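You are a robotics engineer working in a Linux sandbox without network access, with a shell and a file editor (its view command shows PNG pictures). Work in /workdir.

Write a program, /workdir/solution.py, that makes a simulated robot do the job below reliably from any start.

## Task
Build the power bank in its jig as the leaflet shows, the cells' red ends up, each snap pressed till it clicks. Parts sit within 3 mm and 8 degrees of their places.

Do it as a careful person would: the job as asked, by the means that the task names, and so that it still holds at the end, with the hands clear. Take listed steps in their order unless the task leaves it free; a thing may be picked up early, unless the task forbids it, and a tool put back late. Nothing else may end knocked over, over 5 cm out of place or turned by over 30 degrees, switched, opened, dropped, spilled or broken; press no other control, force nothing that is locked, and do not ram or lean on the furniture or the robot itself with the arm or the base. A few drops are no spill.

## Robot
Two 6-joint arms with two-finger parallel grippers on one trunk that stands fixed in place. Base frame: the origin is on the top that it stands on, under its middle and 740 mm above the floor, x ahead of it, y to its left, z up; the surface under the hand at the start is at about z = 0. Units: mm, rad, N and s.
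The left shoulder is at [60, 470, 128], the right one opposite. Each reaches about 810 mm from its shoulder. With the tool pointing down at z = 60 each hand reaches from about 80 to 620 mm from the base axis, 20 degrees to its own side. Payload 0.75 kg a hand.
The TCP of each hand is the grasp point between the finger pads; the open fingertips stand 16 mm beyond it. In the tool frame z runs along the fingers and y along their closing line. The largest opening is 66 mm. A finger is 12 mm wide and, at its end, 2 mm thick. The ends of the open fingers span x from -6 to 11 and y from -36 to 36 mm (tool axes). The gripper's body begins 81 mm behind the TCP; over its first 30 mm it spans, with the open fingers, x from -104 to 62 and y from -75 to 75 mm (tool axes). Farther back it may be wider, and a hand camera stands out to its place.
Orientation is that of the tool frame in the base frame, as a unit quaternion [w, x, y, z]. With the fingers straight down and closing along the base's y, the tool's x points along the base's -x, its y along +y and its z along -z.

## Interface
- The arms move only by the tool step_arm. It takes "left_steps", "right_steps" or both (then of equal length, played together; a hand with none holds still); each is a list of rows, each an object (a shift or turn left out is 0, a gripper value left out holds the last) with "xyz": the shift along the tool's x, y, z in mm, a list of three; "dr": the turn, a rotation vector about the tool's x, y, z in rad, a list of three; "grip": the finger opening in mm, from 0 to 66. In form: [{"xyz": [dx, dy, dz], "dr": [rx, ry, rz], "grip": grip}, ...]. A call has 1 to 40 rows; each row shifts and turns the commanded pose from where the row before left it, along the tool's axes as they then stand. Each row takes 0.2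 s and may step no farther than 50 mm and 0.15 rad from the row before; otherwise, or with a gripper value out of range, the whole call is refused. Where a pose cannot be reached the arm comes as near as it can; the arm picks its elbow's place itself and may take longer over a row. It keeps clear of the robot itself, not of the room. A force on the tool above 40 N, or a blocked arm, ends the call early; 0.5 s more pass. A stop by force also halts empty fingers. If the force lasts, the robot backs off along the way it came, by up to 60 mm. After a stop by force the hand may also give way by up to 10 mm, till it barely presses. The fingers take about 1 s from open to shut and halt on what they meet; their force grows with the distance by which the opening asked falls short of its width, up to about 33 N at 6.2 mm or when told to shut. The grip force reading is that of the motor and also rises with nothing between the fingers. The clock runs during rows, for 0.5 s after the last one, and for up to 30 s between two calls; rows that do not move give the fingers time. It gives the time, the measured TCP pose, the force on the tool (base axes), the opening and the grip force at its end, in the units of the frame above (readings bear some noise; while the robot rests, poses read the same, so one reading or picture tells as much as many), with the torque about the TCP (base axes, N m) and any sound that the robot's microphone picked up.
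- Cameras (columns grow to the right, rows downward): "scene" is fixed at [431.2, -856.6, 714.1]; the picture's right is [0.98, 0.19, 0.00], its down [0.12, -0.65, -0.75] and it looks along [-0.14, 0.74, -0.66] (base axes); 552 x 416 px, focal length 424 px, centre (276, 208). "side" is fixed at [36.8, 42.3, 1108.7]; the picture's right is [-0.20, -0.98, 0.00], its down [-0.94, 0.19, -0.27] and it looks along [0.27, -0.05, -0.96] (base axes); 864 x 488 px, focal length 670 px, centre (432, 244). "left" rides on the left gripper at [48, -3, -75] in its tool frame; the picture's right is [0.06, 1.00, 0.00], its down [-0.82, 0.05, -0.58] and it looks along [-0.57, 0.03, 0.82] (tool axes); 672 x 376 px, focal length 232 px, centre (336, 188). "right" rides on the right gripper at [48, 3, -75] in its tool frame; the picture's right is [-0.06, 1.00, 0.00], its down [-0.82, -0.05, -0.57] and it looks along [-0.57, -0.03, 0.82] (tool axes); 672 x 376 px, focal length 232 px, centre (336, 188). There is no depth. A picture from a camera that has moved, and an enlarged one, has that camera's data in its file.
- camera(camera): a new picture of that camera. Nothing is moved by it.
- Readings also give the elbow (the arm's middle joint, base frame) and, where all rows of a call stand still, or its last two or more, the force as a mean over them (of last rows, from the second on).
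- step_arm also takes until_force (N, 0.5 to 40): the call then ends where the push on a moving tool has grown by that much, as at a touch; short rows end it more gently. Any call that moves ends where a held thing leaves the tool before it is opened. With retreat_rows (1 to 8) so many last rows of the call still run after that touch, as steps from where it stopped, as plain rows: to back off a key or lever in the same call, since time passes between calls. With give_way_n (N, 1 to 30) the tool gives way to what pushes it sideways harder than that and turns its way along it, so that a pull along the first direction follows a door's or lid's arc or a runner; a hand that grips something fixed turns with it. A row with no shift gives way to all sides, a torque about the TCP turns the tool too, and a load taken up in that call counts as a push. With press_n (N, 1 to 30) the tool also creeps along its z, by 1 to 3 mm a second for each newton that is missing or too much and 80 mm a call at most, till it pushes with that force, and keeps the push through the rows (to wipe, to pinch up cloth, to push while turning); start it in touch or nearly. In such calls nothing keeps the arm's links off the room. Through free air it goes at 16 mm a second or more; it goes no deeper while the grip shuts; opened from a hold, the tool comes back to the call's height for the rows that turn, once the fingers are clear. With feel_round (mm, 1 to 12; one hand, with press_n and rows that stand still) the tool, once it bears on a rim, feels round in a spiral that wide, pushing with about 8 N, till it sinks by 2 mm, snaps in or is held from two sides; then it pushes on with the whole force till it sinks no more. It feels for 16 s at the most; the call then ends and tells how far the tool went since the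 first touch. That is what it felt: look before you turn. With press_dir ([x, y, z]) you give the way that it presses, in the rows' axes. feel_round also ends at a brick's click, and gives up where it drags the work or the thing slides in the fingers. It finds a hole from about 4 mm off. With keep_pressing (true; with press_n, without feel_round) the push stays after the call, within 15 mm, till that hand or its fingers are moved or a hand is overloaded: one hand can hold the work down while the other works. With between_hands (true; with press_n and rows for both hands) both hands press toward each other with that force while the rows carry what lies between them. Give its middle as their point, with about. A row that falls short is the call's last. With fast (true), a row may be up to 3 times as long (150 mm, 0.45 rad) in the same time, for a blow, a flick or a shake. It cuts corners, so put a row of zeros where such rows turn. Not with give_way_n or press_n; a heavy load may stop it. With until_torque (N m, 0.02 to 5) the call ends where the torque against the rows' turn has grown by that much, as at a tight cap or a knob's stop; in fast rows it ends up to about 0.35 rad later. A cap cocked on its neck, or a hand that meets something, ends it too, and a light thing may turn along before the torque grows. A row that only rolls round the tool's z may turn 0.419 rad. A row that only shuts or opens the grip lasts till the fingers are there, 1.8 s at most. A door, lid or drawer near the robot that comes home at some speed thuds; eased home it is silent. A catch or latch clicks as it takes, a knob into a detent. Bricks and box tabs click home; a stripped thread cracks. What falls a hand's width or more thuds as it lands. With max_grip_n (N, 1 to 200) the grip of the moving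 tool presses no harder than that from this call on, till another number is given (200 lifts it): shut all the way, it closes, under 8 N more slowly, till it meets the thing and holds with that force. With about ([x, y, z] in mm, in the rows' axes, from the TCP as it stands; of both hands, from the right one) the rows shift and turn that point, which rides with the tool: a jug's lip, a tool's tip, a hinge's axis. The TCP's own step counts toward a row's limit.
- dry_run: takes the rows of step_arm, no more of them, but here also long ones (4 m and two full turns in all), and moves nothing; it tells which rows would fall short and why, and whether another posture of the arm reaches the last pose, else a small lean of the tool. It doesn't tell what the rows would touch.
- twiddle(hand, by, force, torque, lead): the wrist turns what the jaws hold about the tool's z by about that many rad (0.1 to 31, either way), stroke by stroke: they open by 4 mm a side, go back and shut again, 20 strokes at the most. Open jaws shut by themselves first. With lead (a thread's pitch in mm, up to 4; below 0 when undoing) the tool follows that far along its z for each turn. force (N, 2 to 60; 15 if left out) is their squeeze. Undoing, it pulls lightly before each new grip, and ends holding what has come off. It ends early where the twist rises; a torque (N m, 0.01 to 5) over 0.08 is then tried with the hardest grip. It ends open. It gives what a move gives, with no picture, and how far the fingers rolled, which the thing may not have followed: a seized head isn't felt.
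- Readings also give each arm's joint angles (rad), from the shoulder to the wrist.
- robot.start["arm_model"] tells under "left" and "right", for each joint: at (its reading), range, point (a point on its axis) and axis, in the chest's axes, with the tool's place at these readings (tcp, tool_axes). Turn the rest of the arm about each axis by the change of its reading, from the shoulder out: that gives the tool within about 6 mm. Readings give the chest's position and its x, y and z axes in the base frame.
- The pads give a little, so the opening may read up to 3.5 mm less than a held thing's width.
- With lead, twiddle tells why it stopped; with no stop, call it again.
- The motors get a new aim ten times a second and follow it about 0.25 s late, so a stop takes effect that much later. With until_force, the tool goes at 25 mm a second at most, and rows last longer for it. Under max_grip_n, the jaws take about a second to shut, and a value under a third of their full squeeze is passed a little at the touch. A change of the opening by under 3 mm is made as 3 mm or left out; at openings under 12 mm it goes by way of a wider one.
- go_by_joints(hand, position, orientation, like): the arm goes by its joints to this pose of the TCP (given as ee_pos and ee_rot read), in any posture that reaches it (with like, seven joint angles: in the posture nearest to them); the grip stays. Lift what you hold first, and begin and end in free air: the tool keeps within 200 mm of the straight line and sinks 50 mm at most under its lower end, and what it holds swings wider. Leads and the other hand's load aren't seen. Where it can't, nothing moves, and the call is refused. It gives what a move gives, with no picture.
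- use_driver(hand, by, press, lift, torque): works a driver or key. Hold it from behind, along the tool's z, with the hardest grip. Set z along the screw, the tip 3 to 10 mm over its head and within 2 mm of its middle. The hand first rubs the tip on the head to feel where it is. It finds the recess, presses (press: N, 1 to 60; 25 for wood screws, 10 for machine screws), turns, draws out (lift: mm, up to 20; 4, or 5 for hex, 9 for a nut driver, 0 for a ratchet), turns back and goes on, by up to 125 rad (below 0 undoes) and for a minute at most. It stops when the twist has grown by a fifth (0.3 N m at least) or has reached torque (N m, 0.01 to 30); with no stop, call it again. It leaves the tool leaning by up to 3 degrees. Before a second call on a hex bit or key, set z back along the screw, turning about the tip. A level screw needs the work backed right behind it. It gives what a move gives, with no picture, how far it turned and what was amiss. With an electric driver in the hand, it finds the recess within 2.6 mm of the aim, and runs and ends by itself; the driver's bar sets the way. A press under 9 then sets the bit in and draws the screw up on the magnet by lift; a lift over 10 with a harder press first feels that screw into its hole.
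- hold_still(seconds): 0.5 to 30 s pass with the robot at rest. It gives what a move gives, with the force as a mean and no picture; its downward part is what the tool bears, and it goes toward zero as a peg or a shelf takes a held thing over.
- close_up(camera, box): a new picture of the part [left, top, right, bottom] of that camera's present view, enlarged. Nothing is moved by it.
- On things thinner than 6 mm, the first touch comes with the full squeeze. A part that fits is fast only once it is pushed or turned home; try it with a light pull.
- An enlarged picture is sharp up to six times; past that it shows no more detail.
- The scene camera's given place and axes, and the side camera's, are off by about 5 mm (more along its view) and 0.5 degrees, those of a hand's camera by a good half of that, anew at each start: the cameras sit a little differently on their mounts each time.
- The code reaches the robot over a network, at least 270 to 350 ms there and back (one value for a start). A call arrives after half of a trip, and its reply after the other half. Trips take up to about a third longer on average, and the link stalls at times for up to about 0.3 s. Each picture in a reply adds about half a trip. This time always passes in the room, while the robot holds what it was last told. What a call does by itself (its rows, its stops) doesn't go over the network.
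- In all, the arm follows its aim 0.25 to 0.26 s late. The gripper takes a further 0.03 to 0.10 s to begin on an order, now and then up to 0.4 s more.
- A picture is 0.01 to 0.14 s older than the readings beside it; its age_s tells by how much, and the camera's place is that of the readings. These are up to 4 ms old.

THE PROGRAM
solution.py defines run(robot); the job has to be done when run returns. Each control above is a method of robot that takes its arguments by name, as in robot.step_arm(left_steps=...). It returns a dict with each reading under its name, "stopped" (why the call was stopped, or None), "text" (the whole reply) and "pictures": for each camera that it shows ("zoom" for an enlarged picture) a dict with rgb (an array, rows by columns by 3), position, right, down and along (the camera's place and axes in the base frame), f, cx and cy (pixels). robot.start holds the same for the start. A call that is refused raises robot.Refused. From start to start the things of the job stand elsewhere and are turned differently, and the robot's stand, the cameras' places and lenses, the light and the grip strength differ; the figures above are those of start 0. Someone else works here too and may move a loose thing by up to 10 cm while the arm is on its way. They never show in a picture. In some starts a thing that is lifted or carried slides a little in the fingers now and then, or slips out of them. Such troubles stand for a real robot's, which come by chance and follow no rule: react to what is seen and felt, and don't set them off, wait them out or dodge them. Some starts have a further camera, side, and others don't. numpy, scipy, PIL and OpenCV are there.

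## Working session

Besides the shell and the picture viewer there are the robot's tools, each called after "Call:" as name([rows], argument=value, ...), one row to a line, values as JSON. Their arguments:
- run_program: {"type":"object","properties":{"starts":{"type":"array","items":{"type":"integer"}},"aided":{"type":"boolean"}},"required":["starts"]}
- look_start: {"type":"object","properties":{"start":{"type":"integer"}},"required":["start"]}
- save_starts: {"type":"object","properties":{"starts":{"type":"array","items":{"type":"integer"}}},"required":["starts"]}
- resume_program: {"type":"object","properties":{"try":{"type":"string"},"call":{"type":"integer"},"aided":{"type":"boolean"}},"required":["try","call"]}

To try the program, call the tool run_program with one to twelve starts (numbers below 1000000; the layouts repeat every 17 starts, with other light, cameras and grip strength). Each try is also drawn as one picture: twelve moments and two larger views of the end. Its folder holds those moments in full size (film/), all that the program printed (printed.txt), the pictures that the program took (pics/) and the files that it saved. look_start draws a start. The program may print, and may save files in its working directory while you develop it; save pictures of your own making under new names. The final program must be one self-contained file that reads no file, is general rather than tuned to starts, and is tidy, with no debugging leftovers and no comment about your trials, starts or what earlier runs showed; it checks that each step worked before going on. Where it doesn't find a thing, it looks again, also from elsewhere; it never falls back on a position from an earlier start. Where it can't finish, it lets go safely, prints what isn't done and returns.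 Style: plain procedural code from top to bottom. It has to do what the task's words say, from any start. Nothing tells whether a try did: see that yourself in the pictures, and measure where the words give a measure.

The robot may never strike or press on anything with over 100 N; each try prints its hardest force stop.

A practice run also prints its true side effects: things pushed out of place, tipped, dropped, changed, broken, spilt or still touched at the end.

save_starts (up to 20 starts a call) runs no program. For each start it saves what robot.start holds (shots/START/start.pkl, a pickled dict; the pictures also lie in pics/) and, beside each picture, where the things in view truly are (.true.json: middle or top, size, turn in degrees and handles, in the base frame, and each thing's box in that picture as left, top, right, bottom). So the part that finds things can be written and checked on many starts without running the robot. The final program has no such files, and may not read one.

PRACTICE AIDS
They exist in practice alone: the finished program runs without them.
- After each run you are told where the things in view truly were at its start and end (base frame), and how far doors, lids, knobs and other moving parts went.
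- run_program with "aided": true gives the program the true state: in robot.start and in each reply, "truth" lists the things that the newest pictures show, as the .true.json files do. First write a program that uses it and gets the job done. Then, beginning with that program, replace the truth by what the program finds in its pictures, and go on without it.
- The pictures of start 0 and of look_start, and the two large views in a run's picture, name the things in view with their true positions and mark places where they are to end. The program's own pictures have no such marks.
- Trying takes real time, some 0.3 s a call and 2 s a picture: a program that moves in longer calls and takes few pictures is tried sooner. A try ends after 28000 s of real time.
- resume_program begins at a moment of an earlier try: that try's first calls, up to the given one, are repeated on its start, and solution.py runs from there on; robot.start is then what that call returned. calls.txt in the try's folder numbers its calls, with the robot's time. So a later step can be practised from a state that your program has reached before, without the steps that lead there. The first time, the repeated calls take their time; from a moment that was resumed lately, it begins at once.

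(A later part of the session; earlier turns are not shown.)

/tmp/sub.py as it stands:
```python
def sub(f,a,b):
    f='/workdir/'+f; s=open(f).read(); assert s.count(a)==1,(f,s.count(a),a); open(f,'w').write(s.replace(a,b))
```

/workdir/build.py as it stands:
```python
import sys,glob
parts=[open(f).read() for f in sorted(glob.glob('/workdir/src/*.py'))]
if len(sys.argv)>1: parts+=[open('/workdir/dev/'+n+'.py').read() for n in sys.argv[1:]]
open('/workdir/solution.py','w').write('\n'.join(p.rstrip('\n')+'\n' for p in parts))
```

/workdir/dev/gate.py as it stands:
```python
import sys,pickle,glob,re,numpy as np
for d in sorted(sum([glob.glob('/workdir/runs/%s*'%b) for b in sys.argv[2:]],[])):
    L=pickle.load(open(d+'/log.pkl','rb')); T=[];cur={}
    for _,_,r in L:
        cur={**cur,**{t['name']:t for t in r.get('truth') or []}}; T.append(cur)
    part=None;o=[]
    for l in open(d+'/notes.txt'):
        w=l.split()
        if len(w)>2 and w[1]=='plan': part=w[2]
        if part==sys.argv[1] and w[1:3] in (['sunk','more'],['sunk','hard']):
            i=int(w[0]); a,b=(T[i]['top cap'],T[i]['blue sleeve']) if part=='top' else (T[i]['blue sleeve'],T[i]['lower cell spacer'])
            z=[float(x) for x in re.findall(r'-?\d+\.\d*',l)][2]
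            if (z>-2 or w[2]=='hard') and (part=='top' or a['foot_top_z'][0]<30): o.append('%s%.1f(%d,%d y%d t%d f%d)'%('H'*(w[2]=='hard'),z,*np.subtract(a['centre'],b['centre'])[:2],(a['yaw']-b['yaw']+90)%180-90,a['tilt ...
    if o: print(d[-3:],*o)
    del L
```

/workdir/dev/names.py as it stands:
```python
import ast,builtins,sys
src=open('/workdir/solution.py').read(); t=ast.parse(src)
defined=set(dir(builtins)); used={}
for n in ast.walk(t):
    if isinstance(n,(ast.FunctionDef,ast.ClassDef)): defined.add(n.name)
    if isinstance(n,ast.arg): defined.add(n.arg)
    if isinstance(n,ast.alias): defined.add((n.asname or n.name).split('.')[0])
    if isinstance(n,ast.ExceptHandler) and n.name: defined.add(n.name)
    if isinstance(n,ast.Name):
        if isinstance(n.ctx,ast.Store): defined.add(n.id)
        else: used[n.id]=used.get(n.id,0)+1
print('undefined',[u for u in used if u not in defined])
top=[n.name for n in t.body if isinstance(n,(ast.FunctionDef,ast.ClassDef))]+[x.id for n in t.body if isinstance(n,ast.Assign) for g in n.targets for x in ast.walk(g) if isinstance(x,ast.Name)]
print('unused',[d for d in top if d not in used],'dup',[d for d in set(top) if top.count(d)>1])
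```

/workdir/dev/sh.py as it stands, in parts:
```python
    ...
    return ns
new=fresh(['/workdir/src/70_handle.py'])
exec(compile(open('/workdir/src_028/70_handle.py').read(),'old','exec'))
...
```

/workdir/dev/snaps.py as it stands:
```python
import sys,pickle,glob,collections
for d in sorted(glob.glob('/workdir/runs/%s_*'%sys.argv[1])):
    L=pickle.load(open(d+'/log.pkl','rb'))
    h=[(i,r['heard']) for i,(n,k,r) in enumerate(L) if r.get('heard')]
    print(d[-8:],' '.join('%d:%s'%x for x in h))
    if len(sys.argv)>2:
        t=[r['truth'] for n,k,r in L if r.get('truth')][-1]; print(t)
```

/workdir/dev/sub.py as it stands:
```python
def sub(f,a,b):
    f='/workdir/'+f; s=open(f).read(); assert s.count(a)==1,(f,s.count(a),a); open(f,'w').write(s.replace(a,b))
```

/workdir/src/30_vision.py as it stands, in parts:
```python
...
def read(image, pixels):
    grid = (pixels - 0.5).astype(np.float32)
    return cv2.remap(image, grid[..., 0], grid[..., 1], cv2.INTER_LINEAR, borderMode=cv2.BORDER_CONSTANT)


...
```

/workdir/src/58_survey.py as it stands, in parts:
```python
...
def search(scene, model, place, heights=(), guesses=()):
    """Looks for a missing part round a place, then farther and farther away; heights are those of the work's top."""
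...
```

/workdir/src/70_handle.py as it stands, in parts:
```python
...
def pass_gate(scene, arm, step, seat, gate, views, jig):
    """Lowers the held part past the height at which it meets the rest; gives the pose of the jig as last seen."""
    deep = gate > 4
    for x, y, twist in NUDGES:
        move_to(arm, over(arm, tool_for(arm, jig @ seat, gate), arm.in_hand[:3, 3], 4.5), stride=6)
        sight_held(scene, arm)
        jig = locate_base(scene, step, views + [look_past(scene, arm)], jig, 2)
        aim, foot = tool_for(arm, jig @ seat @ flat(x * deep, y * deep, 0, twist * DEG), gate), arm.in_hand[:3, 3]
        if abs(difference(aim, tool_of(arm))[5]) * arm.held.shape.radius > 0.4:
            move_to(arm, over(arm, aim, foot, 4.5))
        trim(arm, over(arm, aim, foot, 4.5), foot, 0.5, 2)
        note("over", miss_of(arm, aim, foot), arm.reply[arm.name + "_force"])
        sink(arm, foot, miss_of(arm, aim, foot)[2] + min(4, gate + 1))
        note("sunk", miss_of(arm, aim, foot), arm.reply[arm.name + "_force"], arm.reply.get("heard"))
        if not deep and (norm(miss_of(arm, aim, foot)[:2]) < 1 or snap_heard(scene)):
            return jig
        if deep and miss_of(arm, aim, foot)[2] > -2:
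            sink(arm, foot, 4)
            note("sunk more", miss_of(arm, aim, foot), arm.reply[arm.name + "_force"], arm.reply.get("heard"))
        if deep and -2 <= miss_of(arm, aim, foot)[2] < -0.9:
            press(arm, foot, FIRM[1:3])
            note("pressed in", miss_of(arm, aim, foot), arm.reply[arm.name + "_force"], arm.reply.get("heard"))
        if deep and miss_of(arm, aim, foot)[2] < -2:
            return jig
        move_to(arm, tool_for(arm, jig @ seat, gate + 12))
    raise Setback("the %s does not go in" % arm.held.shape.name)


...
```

```bash
cd /workdir && export OPENBLAS_NUM_THREADS=1 && cat dev/sb.sh; mv runs/030_start117 runs/x030_start117; bash dev/sb.sh 030 | cut -c1-220; python3 dev/snaps.py 030 | cut -c1-200; for s in sleeve top; do python3 dev/gate.py $s 030 | cut -c1-200; done; grep -h "pressed in" runs/030*/notes.txt | cut -c1-140
```

```text
for d in /workdir/runs/$1_*; do echo "== ${d##*/} $(grep -c . $d/notes.txt)"; grep "SETBACK\|lies other\|gone\|Error" $d/notes.txt | sed 's/SETBACK //; s/the //g' | cut -c1-70 | awk '{k=$0; sub(/^[0-9]+ /,"",k); if(k!=p) printf "%s; ",$0; p=k}'; echo; done
== 030_start115 419
183 cell slipped out of hand; 
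== 030_start116 412
393 contact plate slipped out of hand; 
== 030_start118 411

== 030_start119 396

== 030_start120 425
72 lower spacer is not where it was; 96 lower spacer slipped out of hand; 228 cell slipped out of hand; 
== 030_start121 506
222 cell is not to be made out in hand; 223 cell slipped out of hand; 239 lies otherwise [   0.5    0.9   66.5 -179.4    9.6   -1.1]; 333 lies otherwise [  0.7   0.2 -70.3 179.2  -6.3   0.1]; 388 upper spacer has slid to
== 030_start122 426
306 cell slipped out of hand; 
== 030_start123 397
316 upper spacer is not where it was; 
== 030_start124 434
74 lower spacer is not where it was; 129 cell slipped out of hand; 
== 030_start125 407
141 cell slipped out of hand; 
== 030_start126 415
446 torch emitter is not where it was; 
start115 431:snap 467:snap 507:snap 592:snap 645:snap 685:snap
start116 466:snap 489:snap 526:snap 613:snap 678:snap 716:snap
start118 409:snap 453:snap 493:snap 576:snap 641:snap 696:snap
start119 436:snap 464:snap 502:snap 564:snap 616:snap 646:snap
start120 521:snap 553:snap 584:snap 658:snap 695:snap 696:pop 697:snap 741:snap
start121 515:snap 543:snap 586:snap 770:snap 830:snap 868:snap
start122 461:snap 491:snap 535:snap 623:snap 674:snap 713:snap
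start123 421:snap 453:snap 479:snap 561:snap 614:snap 643:snap
start124 522:snap 559:snap 597:snap 659:snap 713:snap 751:snap
start125 481:snap 521:snap 550:snap 612:snap 663:snap 705:snap
start126 435:snap 491:snap 533:snap 628:snap 683:snap 724:snap
120 -1.0(-1,1 y-1 t1 f21)
122 -1.9(1,1 y-1 t0 f20)
126 -1.7(-2,-1 y0 t1 f20)
115 -1.6(0,0 y1 t0 f99)
116 -0.7(0,-1 y0 t0 f99)
118 -0.4(0,1 y-1 t0 f99)
121 -1.4(0,0 y0 t0 f98)
126 -1.5(-2,0 y0 t1 f99)
625 pressed in [-0.1 -0.4 -5.3] [-2.6, -3.9, 6.2] None
647 pressed in [-1.   0.3 -0.9] [-2.3, -4.7, 2.4] None
806 pressed in [-0.3 -0.8 -4.6] [1.2, 2.7, 6.1] None
602 pressed in [ 0.  -0.  -5.4] [-0.4, -1.6, 6.8] None
416 pressed in [ -7.1   2.4 -15.6] [-1.5, 8.8, 0.5] None
608 pressed in [-1.6 -1.1 -2.5] [1.4, 2.6, 4.4] None
663 pressed in [-1.6  0.3 -2.1] [1.1, 0.7, 9.3] None
```

```bash
cd /workdir && f=$(grep -l "^416 pressed in" runs/030*/notes.txt); echo $f; grep -B8 -A14 "^416 pressed in" $f | cut -c1-170; grep -n "pop" src/*.py | cut -c1-200; grep -E "^(68[89]|69[0-9]|70[0-3]) " runs/030_start120/notes.txt | cut -c1-150; grep "SETBACK" runs/030_start121/notes.txt | cut -c1-100
```

```text
runs/030_start124/notes.txt
404 held cell 0.97 138.68 [ 0.3 -0.   0.2  0.   0.3  0. ] 10.75 #95
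406 base 0.89 104.28 [-0.3 -1.2 -0.1  0.1 -0.7  0. ] [-0.2  0.2 -0.1 -0.  -0.   0.3] #96
409 held cell 0.96 129.69 [ 0.  -0.1 -0.1  0.  -0.   0. ] 10.82 #97
410 base 0.89 175.78 [ 0.4 -0.   0.2  0.  -0.2 -0.1] [-0.1  0.2  0.2 -0.  -0.   0.2] #98
412 over [-0.2 -0.4  3.7] [-0.6, 4.5, -1.7]
413 sunk [ 0.  -1.2 -0.2] [-1.0, -0.8, 1.8] None
414 sunk more [-0.3 -0.7 -1.5] [-0.7, 1.1, 2.8] None
415   press 7 [ -6.9   3.6 -14.2] [2.8, -2.2, 5.4] None None
416 pressed in [ -7.1   2.4 -15.6] [-1.5, 8.8, 0.5] None
417 down [-1.6 -0.4 11.6] [-1.0, 0.5, 1.8]
417 pressed [-1.6 -0.4 11.6] 0
420 base 0.88 67.67 [ 0.4  0.4  0.8  0.3  0.1 -0.1] [-0.3 -0.  -0.   0.  -0.  -0. ] #99
421 seated 0.98 [ 0.3  0.4  0.7 -0.3 -0.7  0. ] #100
421 flips [87.7 54.3]
426 recount 0.82
426 recount 0.82
426 recount 0.79
426 recount 0.77
426 recount 0.70
426 recount 0.74
426 recount 0.75
426 recount 0.78
427 === checkpoint step 9 call 427 t 890.70 cpu 98
src/40_arm.py:120:    """Calls a control of the robot, and counts the snaps that were heard to shut meanwhile, less those that popped open."""
src/40_arm.py:127:    arm.snaps += heard.count("snap") - heard.count("pop")
src/80_job.py:87:            scene.shunned.pop()
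688 over [0.3 0.6 5.1] [-2.4, -4.0, -2.0]
689 sunk [ 0.6  0.4 -0.9] [-0.5, -3.4, 3.7] None
690 sunk more [ 0.8  0.  -4.2] [-2.3, -6.3, 2.1] None
691 down [ 0.3 -0.2  1.1] [5.8, 9.2, 2.1]
692   press 3 [-0.1  0.   0.1] [-2.8, -5.7, 3.8] None None
693   press 7 [-0.1  0.2 -0.1] [-1.1, -2.9, 8.2] None None
694   press 11 [-0.1  0.  -0.2] [1.3, 2.2, 14.4] None None
695   press 15 [-0.  -0.1 -0.6] [1.2, 1.8, 19.4] snap None
696 pressed [0.7 0.2 0.9] 0
699 base 0.00 0.00 [0. 0. 0. 0. 0. 0.] [0. 0. 0. 0. 0. 0.] #168
700 seated 0.99 [ 0.   0.8  0.4 -0.2  0.3 -0. ] #169
701 === checkpoint step 16 call 701 t 1345.70 cpu 100
701 plan red knob right 19.31 seat [2, 0] 1 102
222 SETBACK the cell is not to be made out in the hand
223 SETBACK the cell slipped out of the hand
388 SETBACK the upper spacer has slid to the fingertips
598 SETBACK the sleeve is not where it was
703 SETBACK the sleeve does not go home
```

```bash
cd /workdir && awk '$1>=655 && $1<=776' runs/030_start121/notes.txt | grep -v "^[0-9]* base\|recount" | cut -c1-135; sed -n 33,200p src/80_job.py
```

```text
656 over [0.7 0.7 4.9] [-0.1, 0.8, -2.6]
657 sunk [-0.6 -0.3 -1.4] [-2.6, -1.3, -0.4] None
658 sunk more [-1.  -1.1 -3.6] [-3.3, -3.7, -0.5] None
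661 held sleeve 0.87 210.23 [-0.2  0.1  0.1 -0.1 -0.1  0. ] 23.98 #166
664 over [0.6 0.1 2.8] [-0.5, -1.2, -2.1]
665 sunk [-0.4 -0.1 -2.6] [-2.1, -2.6, -0.2] None
666 down [0.1 1.6 0.9] [1.6, 4.0, 6.8]
667   press 3 [ 0.3  0.4 -0.2] [2.6, 4.5, 7.7] None None
668   press 7 [-0.2 -0.7 -0.3] [-1.8, 3.1, 10.5] None None
669   press 11 [-0.  -1.2 -0.8] [2.9, 8.1, 14.5] None None
670   press 15 [-0.1 -1.5 -1.1] [5.0, 13.5, 20.0] None None
671 pressed [0.1 1.1 0.9] 0
675 seated 0.95 [-0.7 -1.8  0.1 -0.4 -0.1 -0.6] #169
678 sight sleeve 0.54 0.90 [ 1.4 -1.   0.   0.4 -0.4  1.3] #170
681 touch [ 0.5 -0.2  2.4] [-1.9, -1.3, 3.4]
682   press 3 [-0.  -0.1 -0.4] [-0.5, 0.4, 3.8] None None
683   press 7 [-2.4 -0.2 -2.5] [-1.2, 0.3, 6.6] None None
684   press 11 [ -4.7  -3.8 -16.9] [0.0, 1.5, 3.8] None None
689 seated 0.87 [-0.   0.1 -0.8 -0.5  0.   0.7] #172
692 sight sleeve 0.51 0.86 [ 0.2 -0.2  1.1  0.3 -0.5  0. ] #173
695 touch [-0.2 -0.1  1.2] [-2.0, -2.7, 4.9]
696   press 3 [-0.1 -0.  -0.3] [-0.4, -1.1, 5.6] None None
697   press 7 [-2.2 -0.5 -2. ] [-1.1, 0.8, 7.5] None None
698   press 11 [ -5.   -4.6 -16.3] [-0.2, 0.6, 3.8] None None
703 seated 0.93 [-0.6  0.4 -0.5  0.2  0.4  0.7] #175
703 SETBACK the sleeve does not go home
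709 candidate sleeve 0.73 [310.7  -1.2  57.4] 1 #176
713 closer sleeve 0.62 [310.4  -2.   57.8] 1 #177
713 lettering 0.00
713 plan sleeve right 18.36 seat [12, 11] 0 126
716 sight sleeve 0.53 0.95 [ 0.3 -0.2  0.3 -0.2 -0.1  0. ] #178
716 lettering 0.00
718 sight sleeve 0.50 0.94 [-0.1 -0.9  0.5 -0.2  0.1 -0.1] #179
720 gripped 56.10 57 [-0.4 -0.5 -0.1] 32.40
722 held sleeve 0.94 204.82 [ 0.3 -0.1  0.2  0.   0.1  0.1] 22.18 #180
722 plan sleeve right 16.44 seat [11] 0 126
724 held sleeve 0.87 276.78 [-0.1 -0.2 -0.   0.1 -0.1 -0. ] 21.91 #181
733 held sleeve 0.75 240.74 [ 0.5  0.1  2.6 -0.1  0.  -0.1] 21.86 #183
740 over [ 0.6 -0.3  1. ] [-1.3, -2.0, -1.4]
741 sunk [-0.1 -0.1 -5.6] [-4.2, -7.2, -3.2] None
744 held sleeve 0.94 206.40 [ 0.1  0.2 -0.  -0.1  0.1  0. ] 19.16 #185
747 over [0.7 0.8 5.7] [-1.1, -1.7, -3.0]
748 sunk [ 0.1 -0.6 -5.7] [-3.8, -5.2, -0.8] None
749 down [-0.2  0.2 -0.1] [4.6, 8.2, 0.3]
750   press 3 [ 0.4  0.  -0.7] [-1.7, -2.3, 8.2] None None
751   press 7 [ 0.5 -0.3 -1.1] [-0.7, -0.6, 12.4] None None
752   press 11 [ 0.8 -0.7 -1.3] [0.6, 3.5, 17.2] None None
753   press 15 [ 0.6 -2.8 -1.3] [-3.5, -4.4, 14.2] None None
754 pressed [ 0.4 -2.5 -0.9] 0
758 seated 0.95 [-0.1 -0.3 -0.7  0.8  0.6  0.5] #188
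761 sight sleeve 0.49 0.87 [0.6 0.2 0.6 0.4 0.8 0.5] #189
764 touch [1.3 0.8 1.7] [-0.8, -0.4, 8.8]
765   press 3 [ 0.   0.1 -0. ] [-0.3, -2.4, 5.7] None None
766   press 7 [-0.2  0.  -0.2] [1.2, 2.4, 12.5] None None
767   press 11 [-1.  -0.9 -0.6] [-2.1, -5.9, 10.1] None None
768   press 15 [-1.1 -1.  -0.8] [-0.5, -4.0, 15.2] None None
769   press 19 [-1.2 -1.  -1. ] [0.9, 1.2, 21.5] None None
770   press 23 [-0.7 -0.3 -1.9] [4.0, 8.3, 29.3] snap None
775 seated 0.84 [ 0.6  5.5 -3.6  3.9 -0.4  0.4] #191
776 === checkpoint step 15 call 776 t 1397.90 cpu 131
776 plan top cap right 19.97 seat [11, 11] 0 131
def holder_of(scene):
    return next((arm for arm in scene.arms if arm.held is not None), None)


def next_move(scene, step, items, leeway):
    """The stances for the next move of a step's part: where to take it (None if it is held) and where to put it."""
    model, holder, things = step.model, holder_of(scene), obstacles(scene)
    options = [(arm, GRASPS[model]) for arm in scene.arms]
    on_work = [item for item in items if lies_on_work(scene, item)]
    fixed = [item for item in things if item not in on_work]
    target = make_site(equivalents(model, scene.jig.pose @ step.seat), fixed, step.rise, step.drops, (2.5,),
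                       (-1.0 if holder else 0.3) - leeway / 2, exact=True)
    if holder:
        holder.hold.pose = inverse(holder.in_hand)
        options, sources = [(holder, [holder.hold])] + options, [make_site([holder.held.pose], [])]
    else:
        sources = [make_site(equivalents(model, item.pose), things, gaps=(9, 4.5, 2.5), least=1.2 - leeway, item=item)
                   for item in on_work or items]
    cost, *move = best_route(options, sources, [], target, scene.shunned)
    if cost > 2 * MOVE_COST + 8:
        cost, *move = best_route(options, sources, stopovers(scene, model, things), target, scene.shunned)
    if cost == math.inf:
        raise Unseen("there is no way to move the " + model.name)
    note("plan", model.name, move[1].arm.name, cost, "seat" if move[1].site is target else move[1].pose[:3, 3], [round(math.acos(-(m.pose @ m.hold.pose)[2, 2]) / DEG) for m in move if m], move[1].drop, round(time.process_time()))
    return move


def lies_on_work(scene, item):
    return (abs(apply(inverse(scene.jig.pose), middle_of(item))[:2]) < (60, 40)).all()


def advance(scene, steps, stuck, leeway):
    """Makes one move toward the end of one of the steps, which are all for the same kind of part."""
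    model = steps[0].model
    if holder_of(scene) is None:
        items = [item for item in scene.loose if item.shape is model]
        if not items:
            raise Setback("the %s is not to be found" % model.name)
        scene.busy = items[0]
        for step, item in itertools.product([] if stuck else steps, items):
            beside, above, angle = offset_from(item, scene.jig.pose @ step.seat)
            for view in look_over(scene, middle_of(item), 170, (0,)) if beside < 6 and abs(above) < 7 and angle < 10 else []:
                scene.busy = item
                return secure(scene, view.arm, step, item, scene.jig.pose)
        plan = next_move(scene, steps[0], items, leeway)[0]
        scene.busy = plan.site.item
        scene.shunned.append(plan.hold)
        take(scene, plan)
    if holder_of(scene) is not None:
        plan = next_move(scene, steps[0], [], leeway)[1]
        if plan.site.exact:
            put_in(scene, plan, steps[0])
        else:
            set_down(scene, plan)
            scene.shunned.pop()


def clear_hands(scene):
    """Takes the empty hands up into free air and opens them."""
    for arm in scene.arms:
        if arm.held is None and abs(arm.joints - arm.rest).max() > 0.2:
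            if headroom(arm, arm.joints, obstacles(scene)) < 10:
                let_go(arm)
            follow(arm, ascent(arm, arm.joints, obstacles(scene)))
            set_grip(arm, 66)


def recover(scene, steps, setback, in_hand):
    """After a setback: looks anew for a part that is not held. A held one is tried again, then taken afresh, then put back."""
    step, item, holder = steps[0], scene.busy, holder_of(scene)
    if holder and in_hand < 4:
        holder.hold.weak |= in_hand > 1
        return follow(holder, ascent(holder, holder.joints, obstacles(scene)))
    if holder:
        put_back(scene, holder)
    guesses = [scene.jig.pose @ other.seat for other in steps]
    place = scene.jig.pose[:3, 3]
    if item in scene.loose:
        scene.loose.remove(item)
        place, guesses = middle_of(item), [item.pose] + guesses
        scene.phantoms += [item] * isinstance(setback, Unseen)
    else:
        scene.phantoms.clear()
    clear_hands(scene)
    top = max(corners_of(other)[:, 2].max() for other in scene.built + [scene.jig])
    search(scene, step.model, place, sorted({round(step.seat[2, 3] + step.gates[0]), round(top)}), guesses)


def do_step(scene):
    """Works on the next step until it is done, or one that comes in any order with it."""
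    steps = [step for step in scene.steps if step.model is scene.steps[0].model]
    count, setback, failures, in_hand = len(scene.steps), None, 0, 0
    scene.shunned.clear()
    for arm in scene.arms:
        arm.snaps = 0
    for _ in range(MOST_TRIES):
        try:
            if setback:
                stuck, earlier, setback = isinstance(setback, Stuck), setback, None
                recover(scene, steps, earlier, in_hand)
            else:
                stuck = False
            advance(scene, steps, stuck, min(failures / 2, 2))
        except Setback as error:
            note("SETBACK", error)
            setback, failures, in_hand = error, failures + 1, in_hand + 1 if holder_of(scene) else 0
        if len(scene.steps) < count:
            return
    raise setback or Setback("the %s does not get to its seat" % steps[0].model.name)


def recount(scene):
    """Looks the pack over; a cell that is not in it after all is a step to be done again."""
    views = look_over(scene, apply(scene.jig.pose, 75 * Z), 200, (-20, 20))
    for cell in [item for item in scene.built if item.shape is CELL and views]:
        note("recount", examine(views, cell, obstacles(scene), 5, [0]).score)
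        if examine(views, cell, obstacles(scene), 5, [0]).score < 0.3:
            scene.built.remove(cell)
            scene.steps.insert(0, cell.step)


def build(scene):
    recounts = 0
    while scene.steps:
        note_checkpoint(scene)
        model = scene.steps[0].model
        do_step(scene)
        if model is CELL and scene.steps[0].model is not CELL and recounts < 3:
            recount(scene)
            recounts += 1


def finish(scene):
    """Leaves nothing in the hands, and takes them clear of the work."""
    for attempt in range(4):
        try:
            if holder_of(scene) and attempt < 2:
                put_back(scene, holder_of(scene))
            elif holder_of(scene):
                lay_down(holder_of(scene))
        except Setback as setback:
            print("While putting a part back:", setback)
    for arm in scene.arms * 2:
        try:
            clear_hands(scene)
            if abs(arm.joints - arm.rest).max() > 0.2:
                travel(scene, arm, arm.rest)
        except Setback as setback:
            print("While drawing back:", setback)


def run(robot):
    scene = make_scene(robot)
    try:
        survey(scene)
        build(scene)
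        print("The power bank is built.")
    except Setback as setback:
        print("Stopped, because %s. Not put in: %s." % (setback, ", ".join(step.model.name for step in scene.steps)))
    finally:
        finish(scene)
```

```bash
cd /workdir && cat > dev/pr.py <<'EOF'
import sys,glob,re
for f in sorted(sum([glob.glob('/workdir/runs/%s_*/notes.txt'%b) for b in sys.argv[2:]],[])):
    cur=None; o=[]; last=None
    for l in open(f):
        w=l.split()
        if len(w)>2 and w[1]=='plan': cur=w[2]
        if cur!=sys.argv[1] or len(w)<2: continue
        if w[1] in('down','touch'): mode=w[1][0]; last=None; o.append('')
        if w[1]=='press' and o and last!='end':
            d=[float(x) for x in re.search(r'\[(.*?)\]',l).group(1).split()]
            o[-1]='%s%s%s'%(mode,w[2],'*' if 'snap' in l else '(%d,%d,%d)'%tuple(round(x) for x in d))
        if w[1] in('pressed','seated'): last='end'
    print(f.split('start')[1].split('/')[0]+':',*o,end=' | ')
EOF
python3 dev/pr.py sleeve 025 026 027 028 030; echo; echo; python3 dev/pr.py top 028 030
```

```text
51:  t20* | 52:  t20* | 53: | 54: d22* | 55: | 56:  d22* | 57:  t20* | 58:  t46(178,-51,100) t46(177,-48,101) t20* | 59:  t20* | 60:  t27* | 61:  t20* | 63:  t20* | 62: d15(0,-2,-1) | 64: d11* | 65: d3* | 66: d11* | 70: d11* | 72: d11* | 73: d11* | 74: d7* | 75: d11* | 76: d15* | 77: d15(0,-3,-1) t19* | 78:  | 79: d11* | 80: d15* | 81: d15(1,0,-1) t19* | 82: d15(0,0,-1) t19* | 83: d11* | 84: d7* | 85: d11* | 86: d15* | 87: | 88: d15* | 89: | 90: d15(0,-2,-1) t19* | 100: d15(0,2,-1) t19* | 101: d11(-1,-4,-3) t19* | 102: d15(0,0,-2) | 91: d15* | 92: d7* | 93: d11* | 94: d11* | 95: d15(0,-1,-1) t19* | 96: d15* | 97: d15* | 98: d15* | 99: d11* | 115: d15(0,0,-1) t23* | 116: d15(0,-1,-1) t23* | 118: d15(0,-3,-4) t7*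 | 119: d11* | 120: d15* | 121: d15(0,-2,-1) t11(-5,-4,-17) t11(-5,-5,-16) d15(1,-3,-1) t23* | 122: d15(0,0,0) t19* | 123: d15(1,3,-1) t19* | 124: d7* | 125: d11* | 126: d15(0,0,0) t11* | 

100: d15(-1,-1,0) t23* | 101: d15(-1,-2,0) t19* | 102: d15(0,-1,0) t15* | 91: d15(0,-1,-1) t19* | 92: d15(0,1,-1) t19* | 93: d15(0,0,-2) t19* | 94: d15(0,-1,0) t19* | 95: d15(0,-1,-1) t15* | 96: d15(0,-2,0) | 97: d15* | 98: d15(0,0,0) t11* | 99: d15(0,2,-1) t23* | 115: d15(0,0,0) t15* | 116: d15(0,2,0) t11* | 118: d15(0,-1,0) t15* | 119: d15(0,-1,0) t19* | 120: d15* | 121: d15(-1,-1,-1) t23* | 122: d15(0,0,0) t15* | 123: d15(0,-1,0) t15* | 124: d15(0,0,0) t11* | 125: d15(0,-1,0) t11* | 126: d15(-1,0,-1) t15* | 
```

```bash
cd /workdir && cat > /tmp/e.py <<'EOF'
exec(open('/workdir/dev/sub.py').read())
sub('src/70_handle.py',"        if deep and -2 <= miss_of","        if deep and step.snaps and -2 <= miss_of")
EOF
python3 /tmp/e.py; python3 dev/names.py; python3 build.py dev m1; df -h /workdir | tail -1
```

```text
undefined []
unused ['run', 'run'] dup ['TRAY', 'run', '_m', '_rec']
/dev/vda        252G   15G   67G  19% /
```

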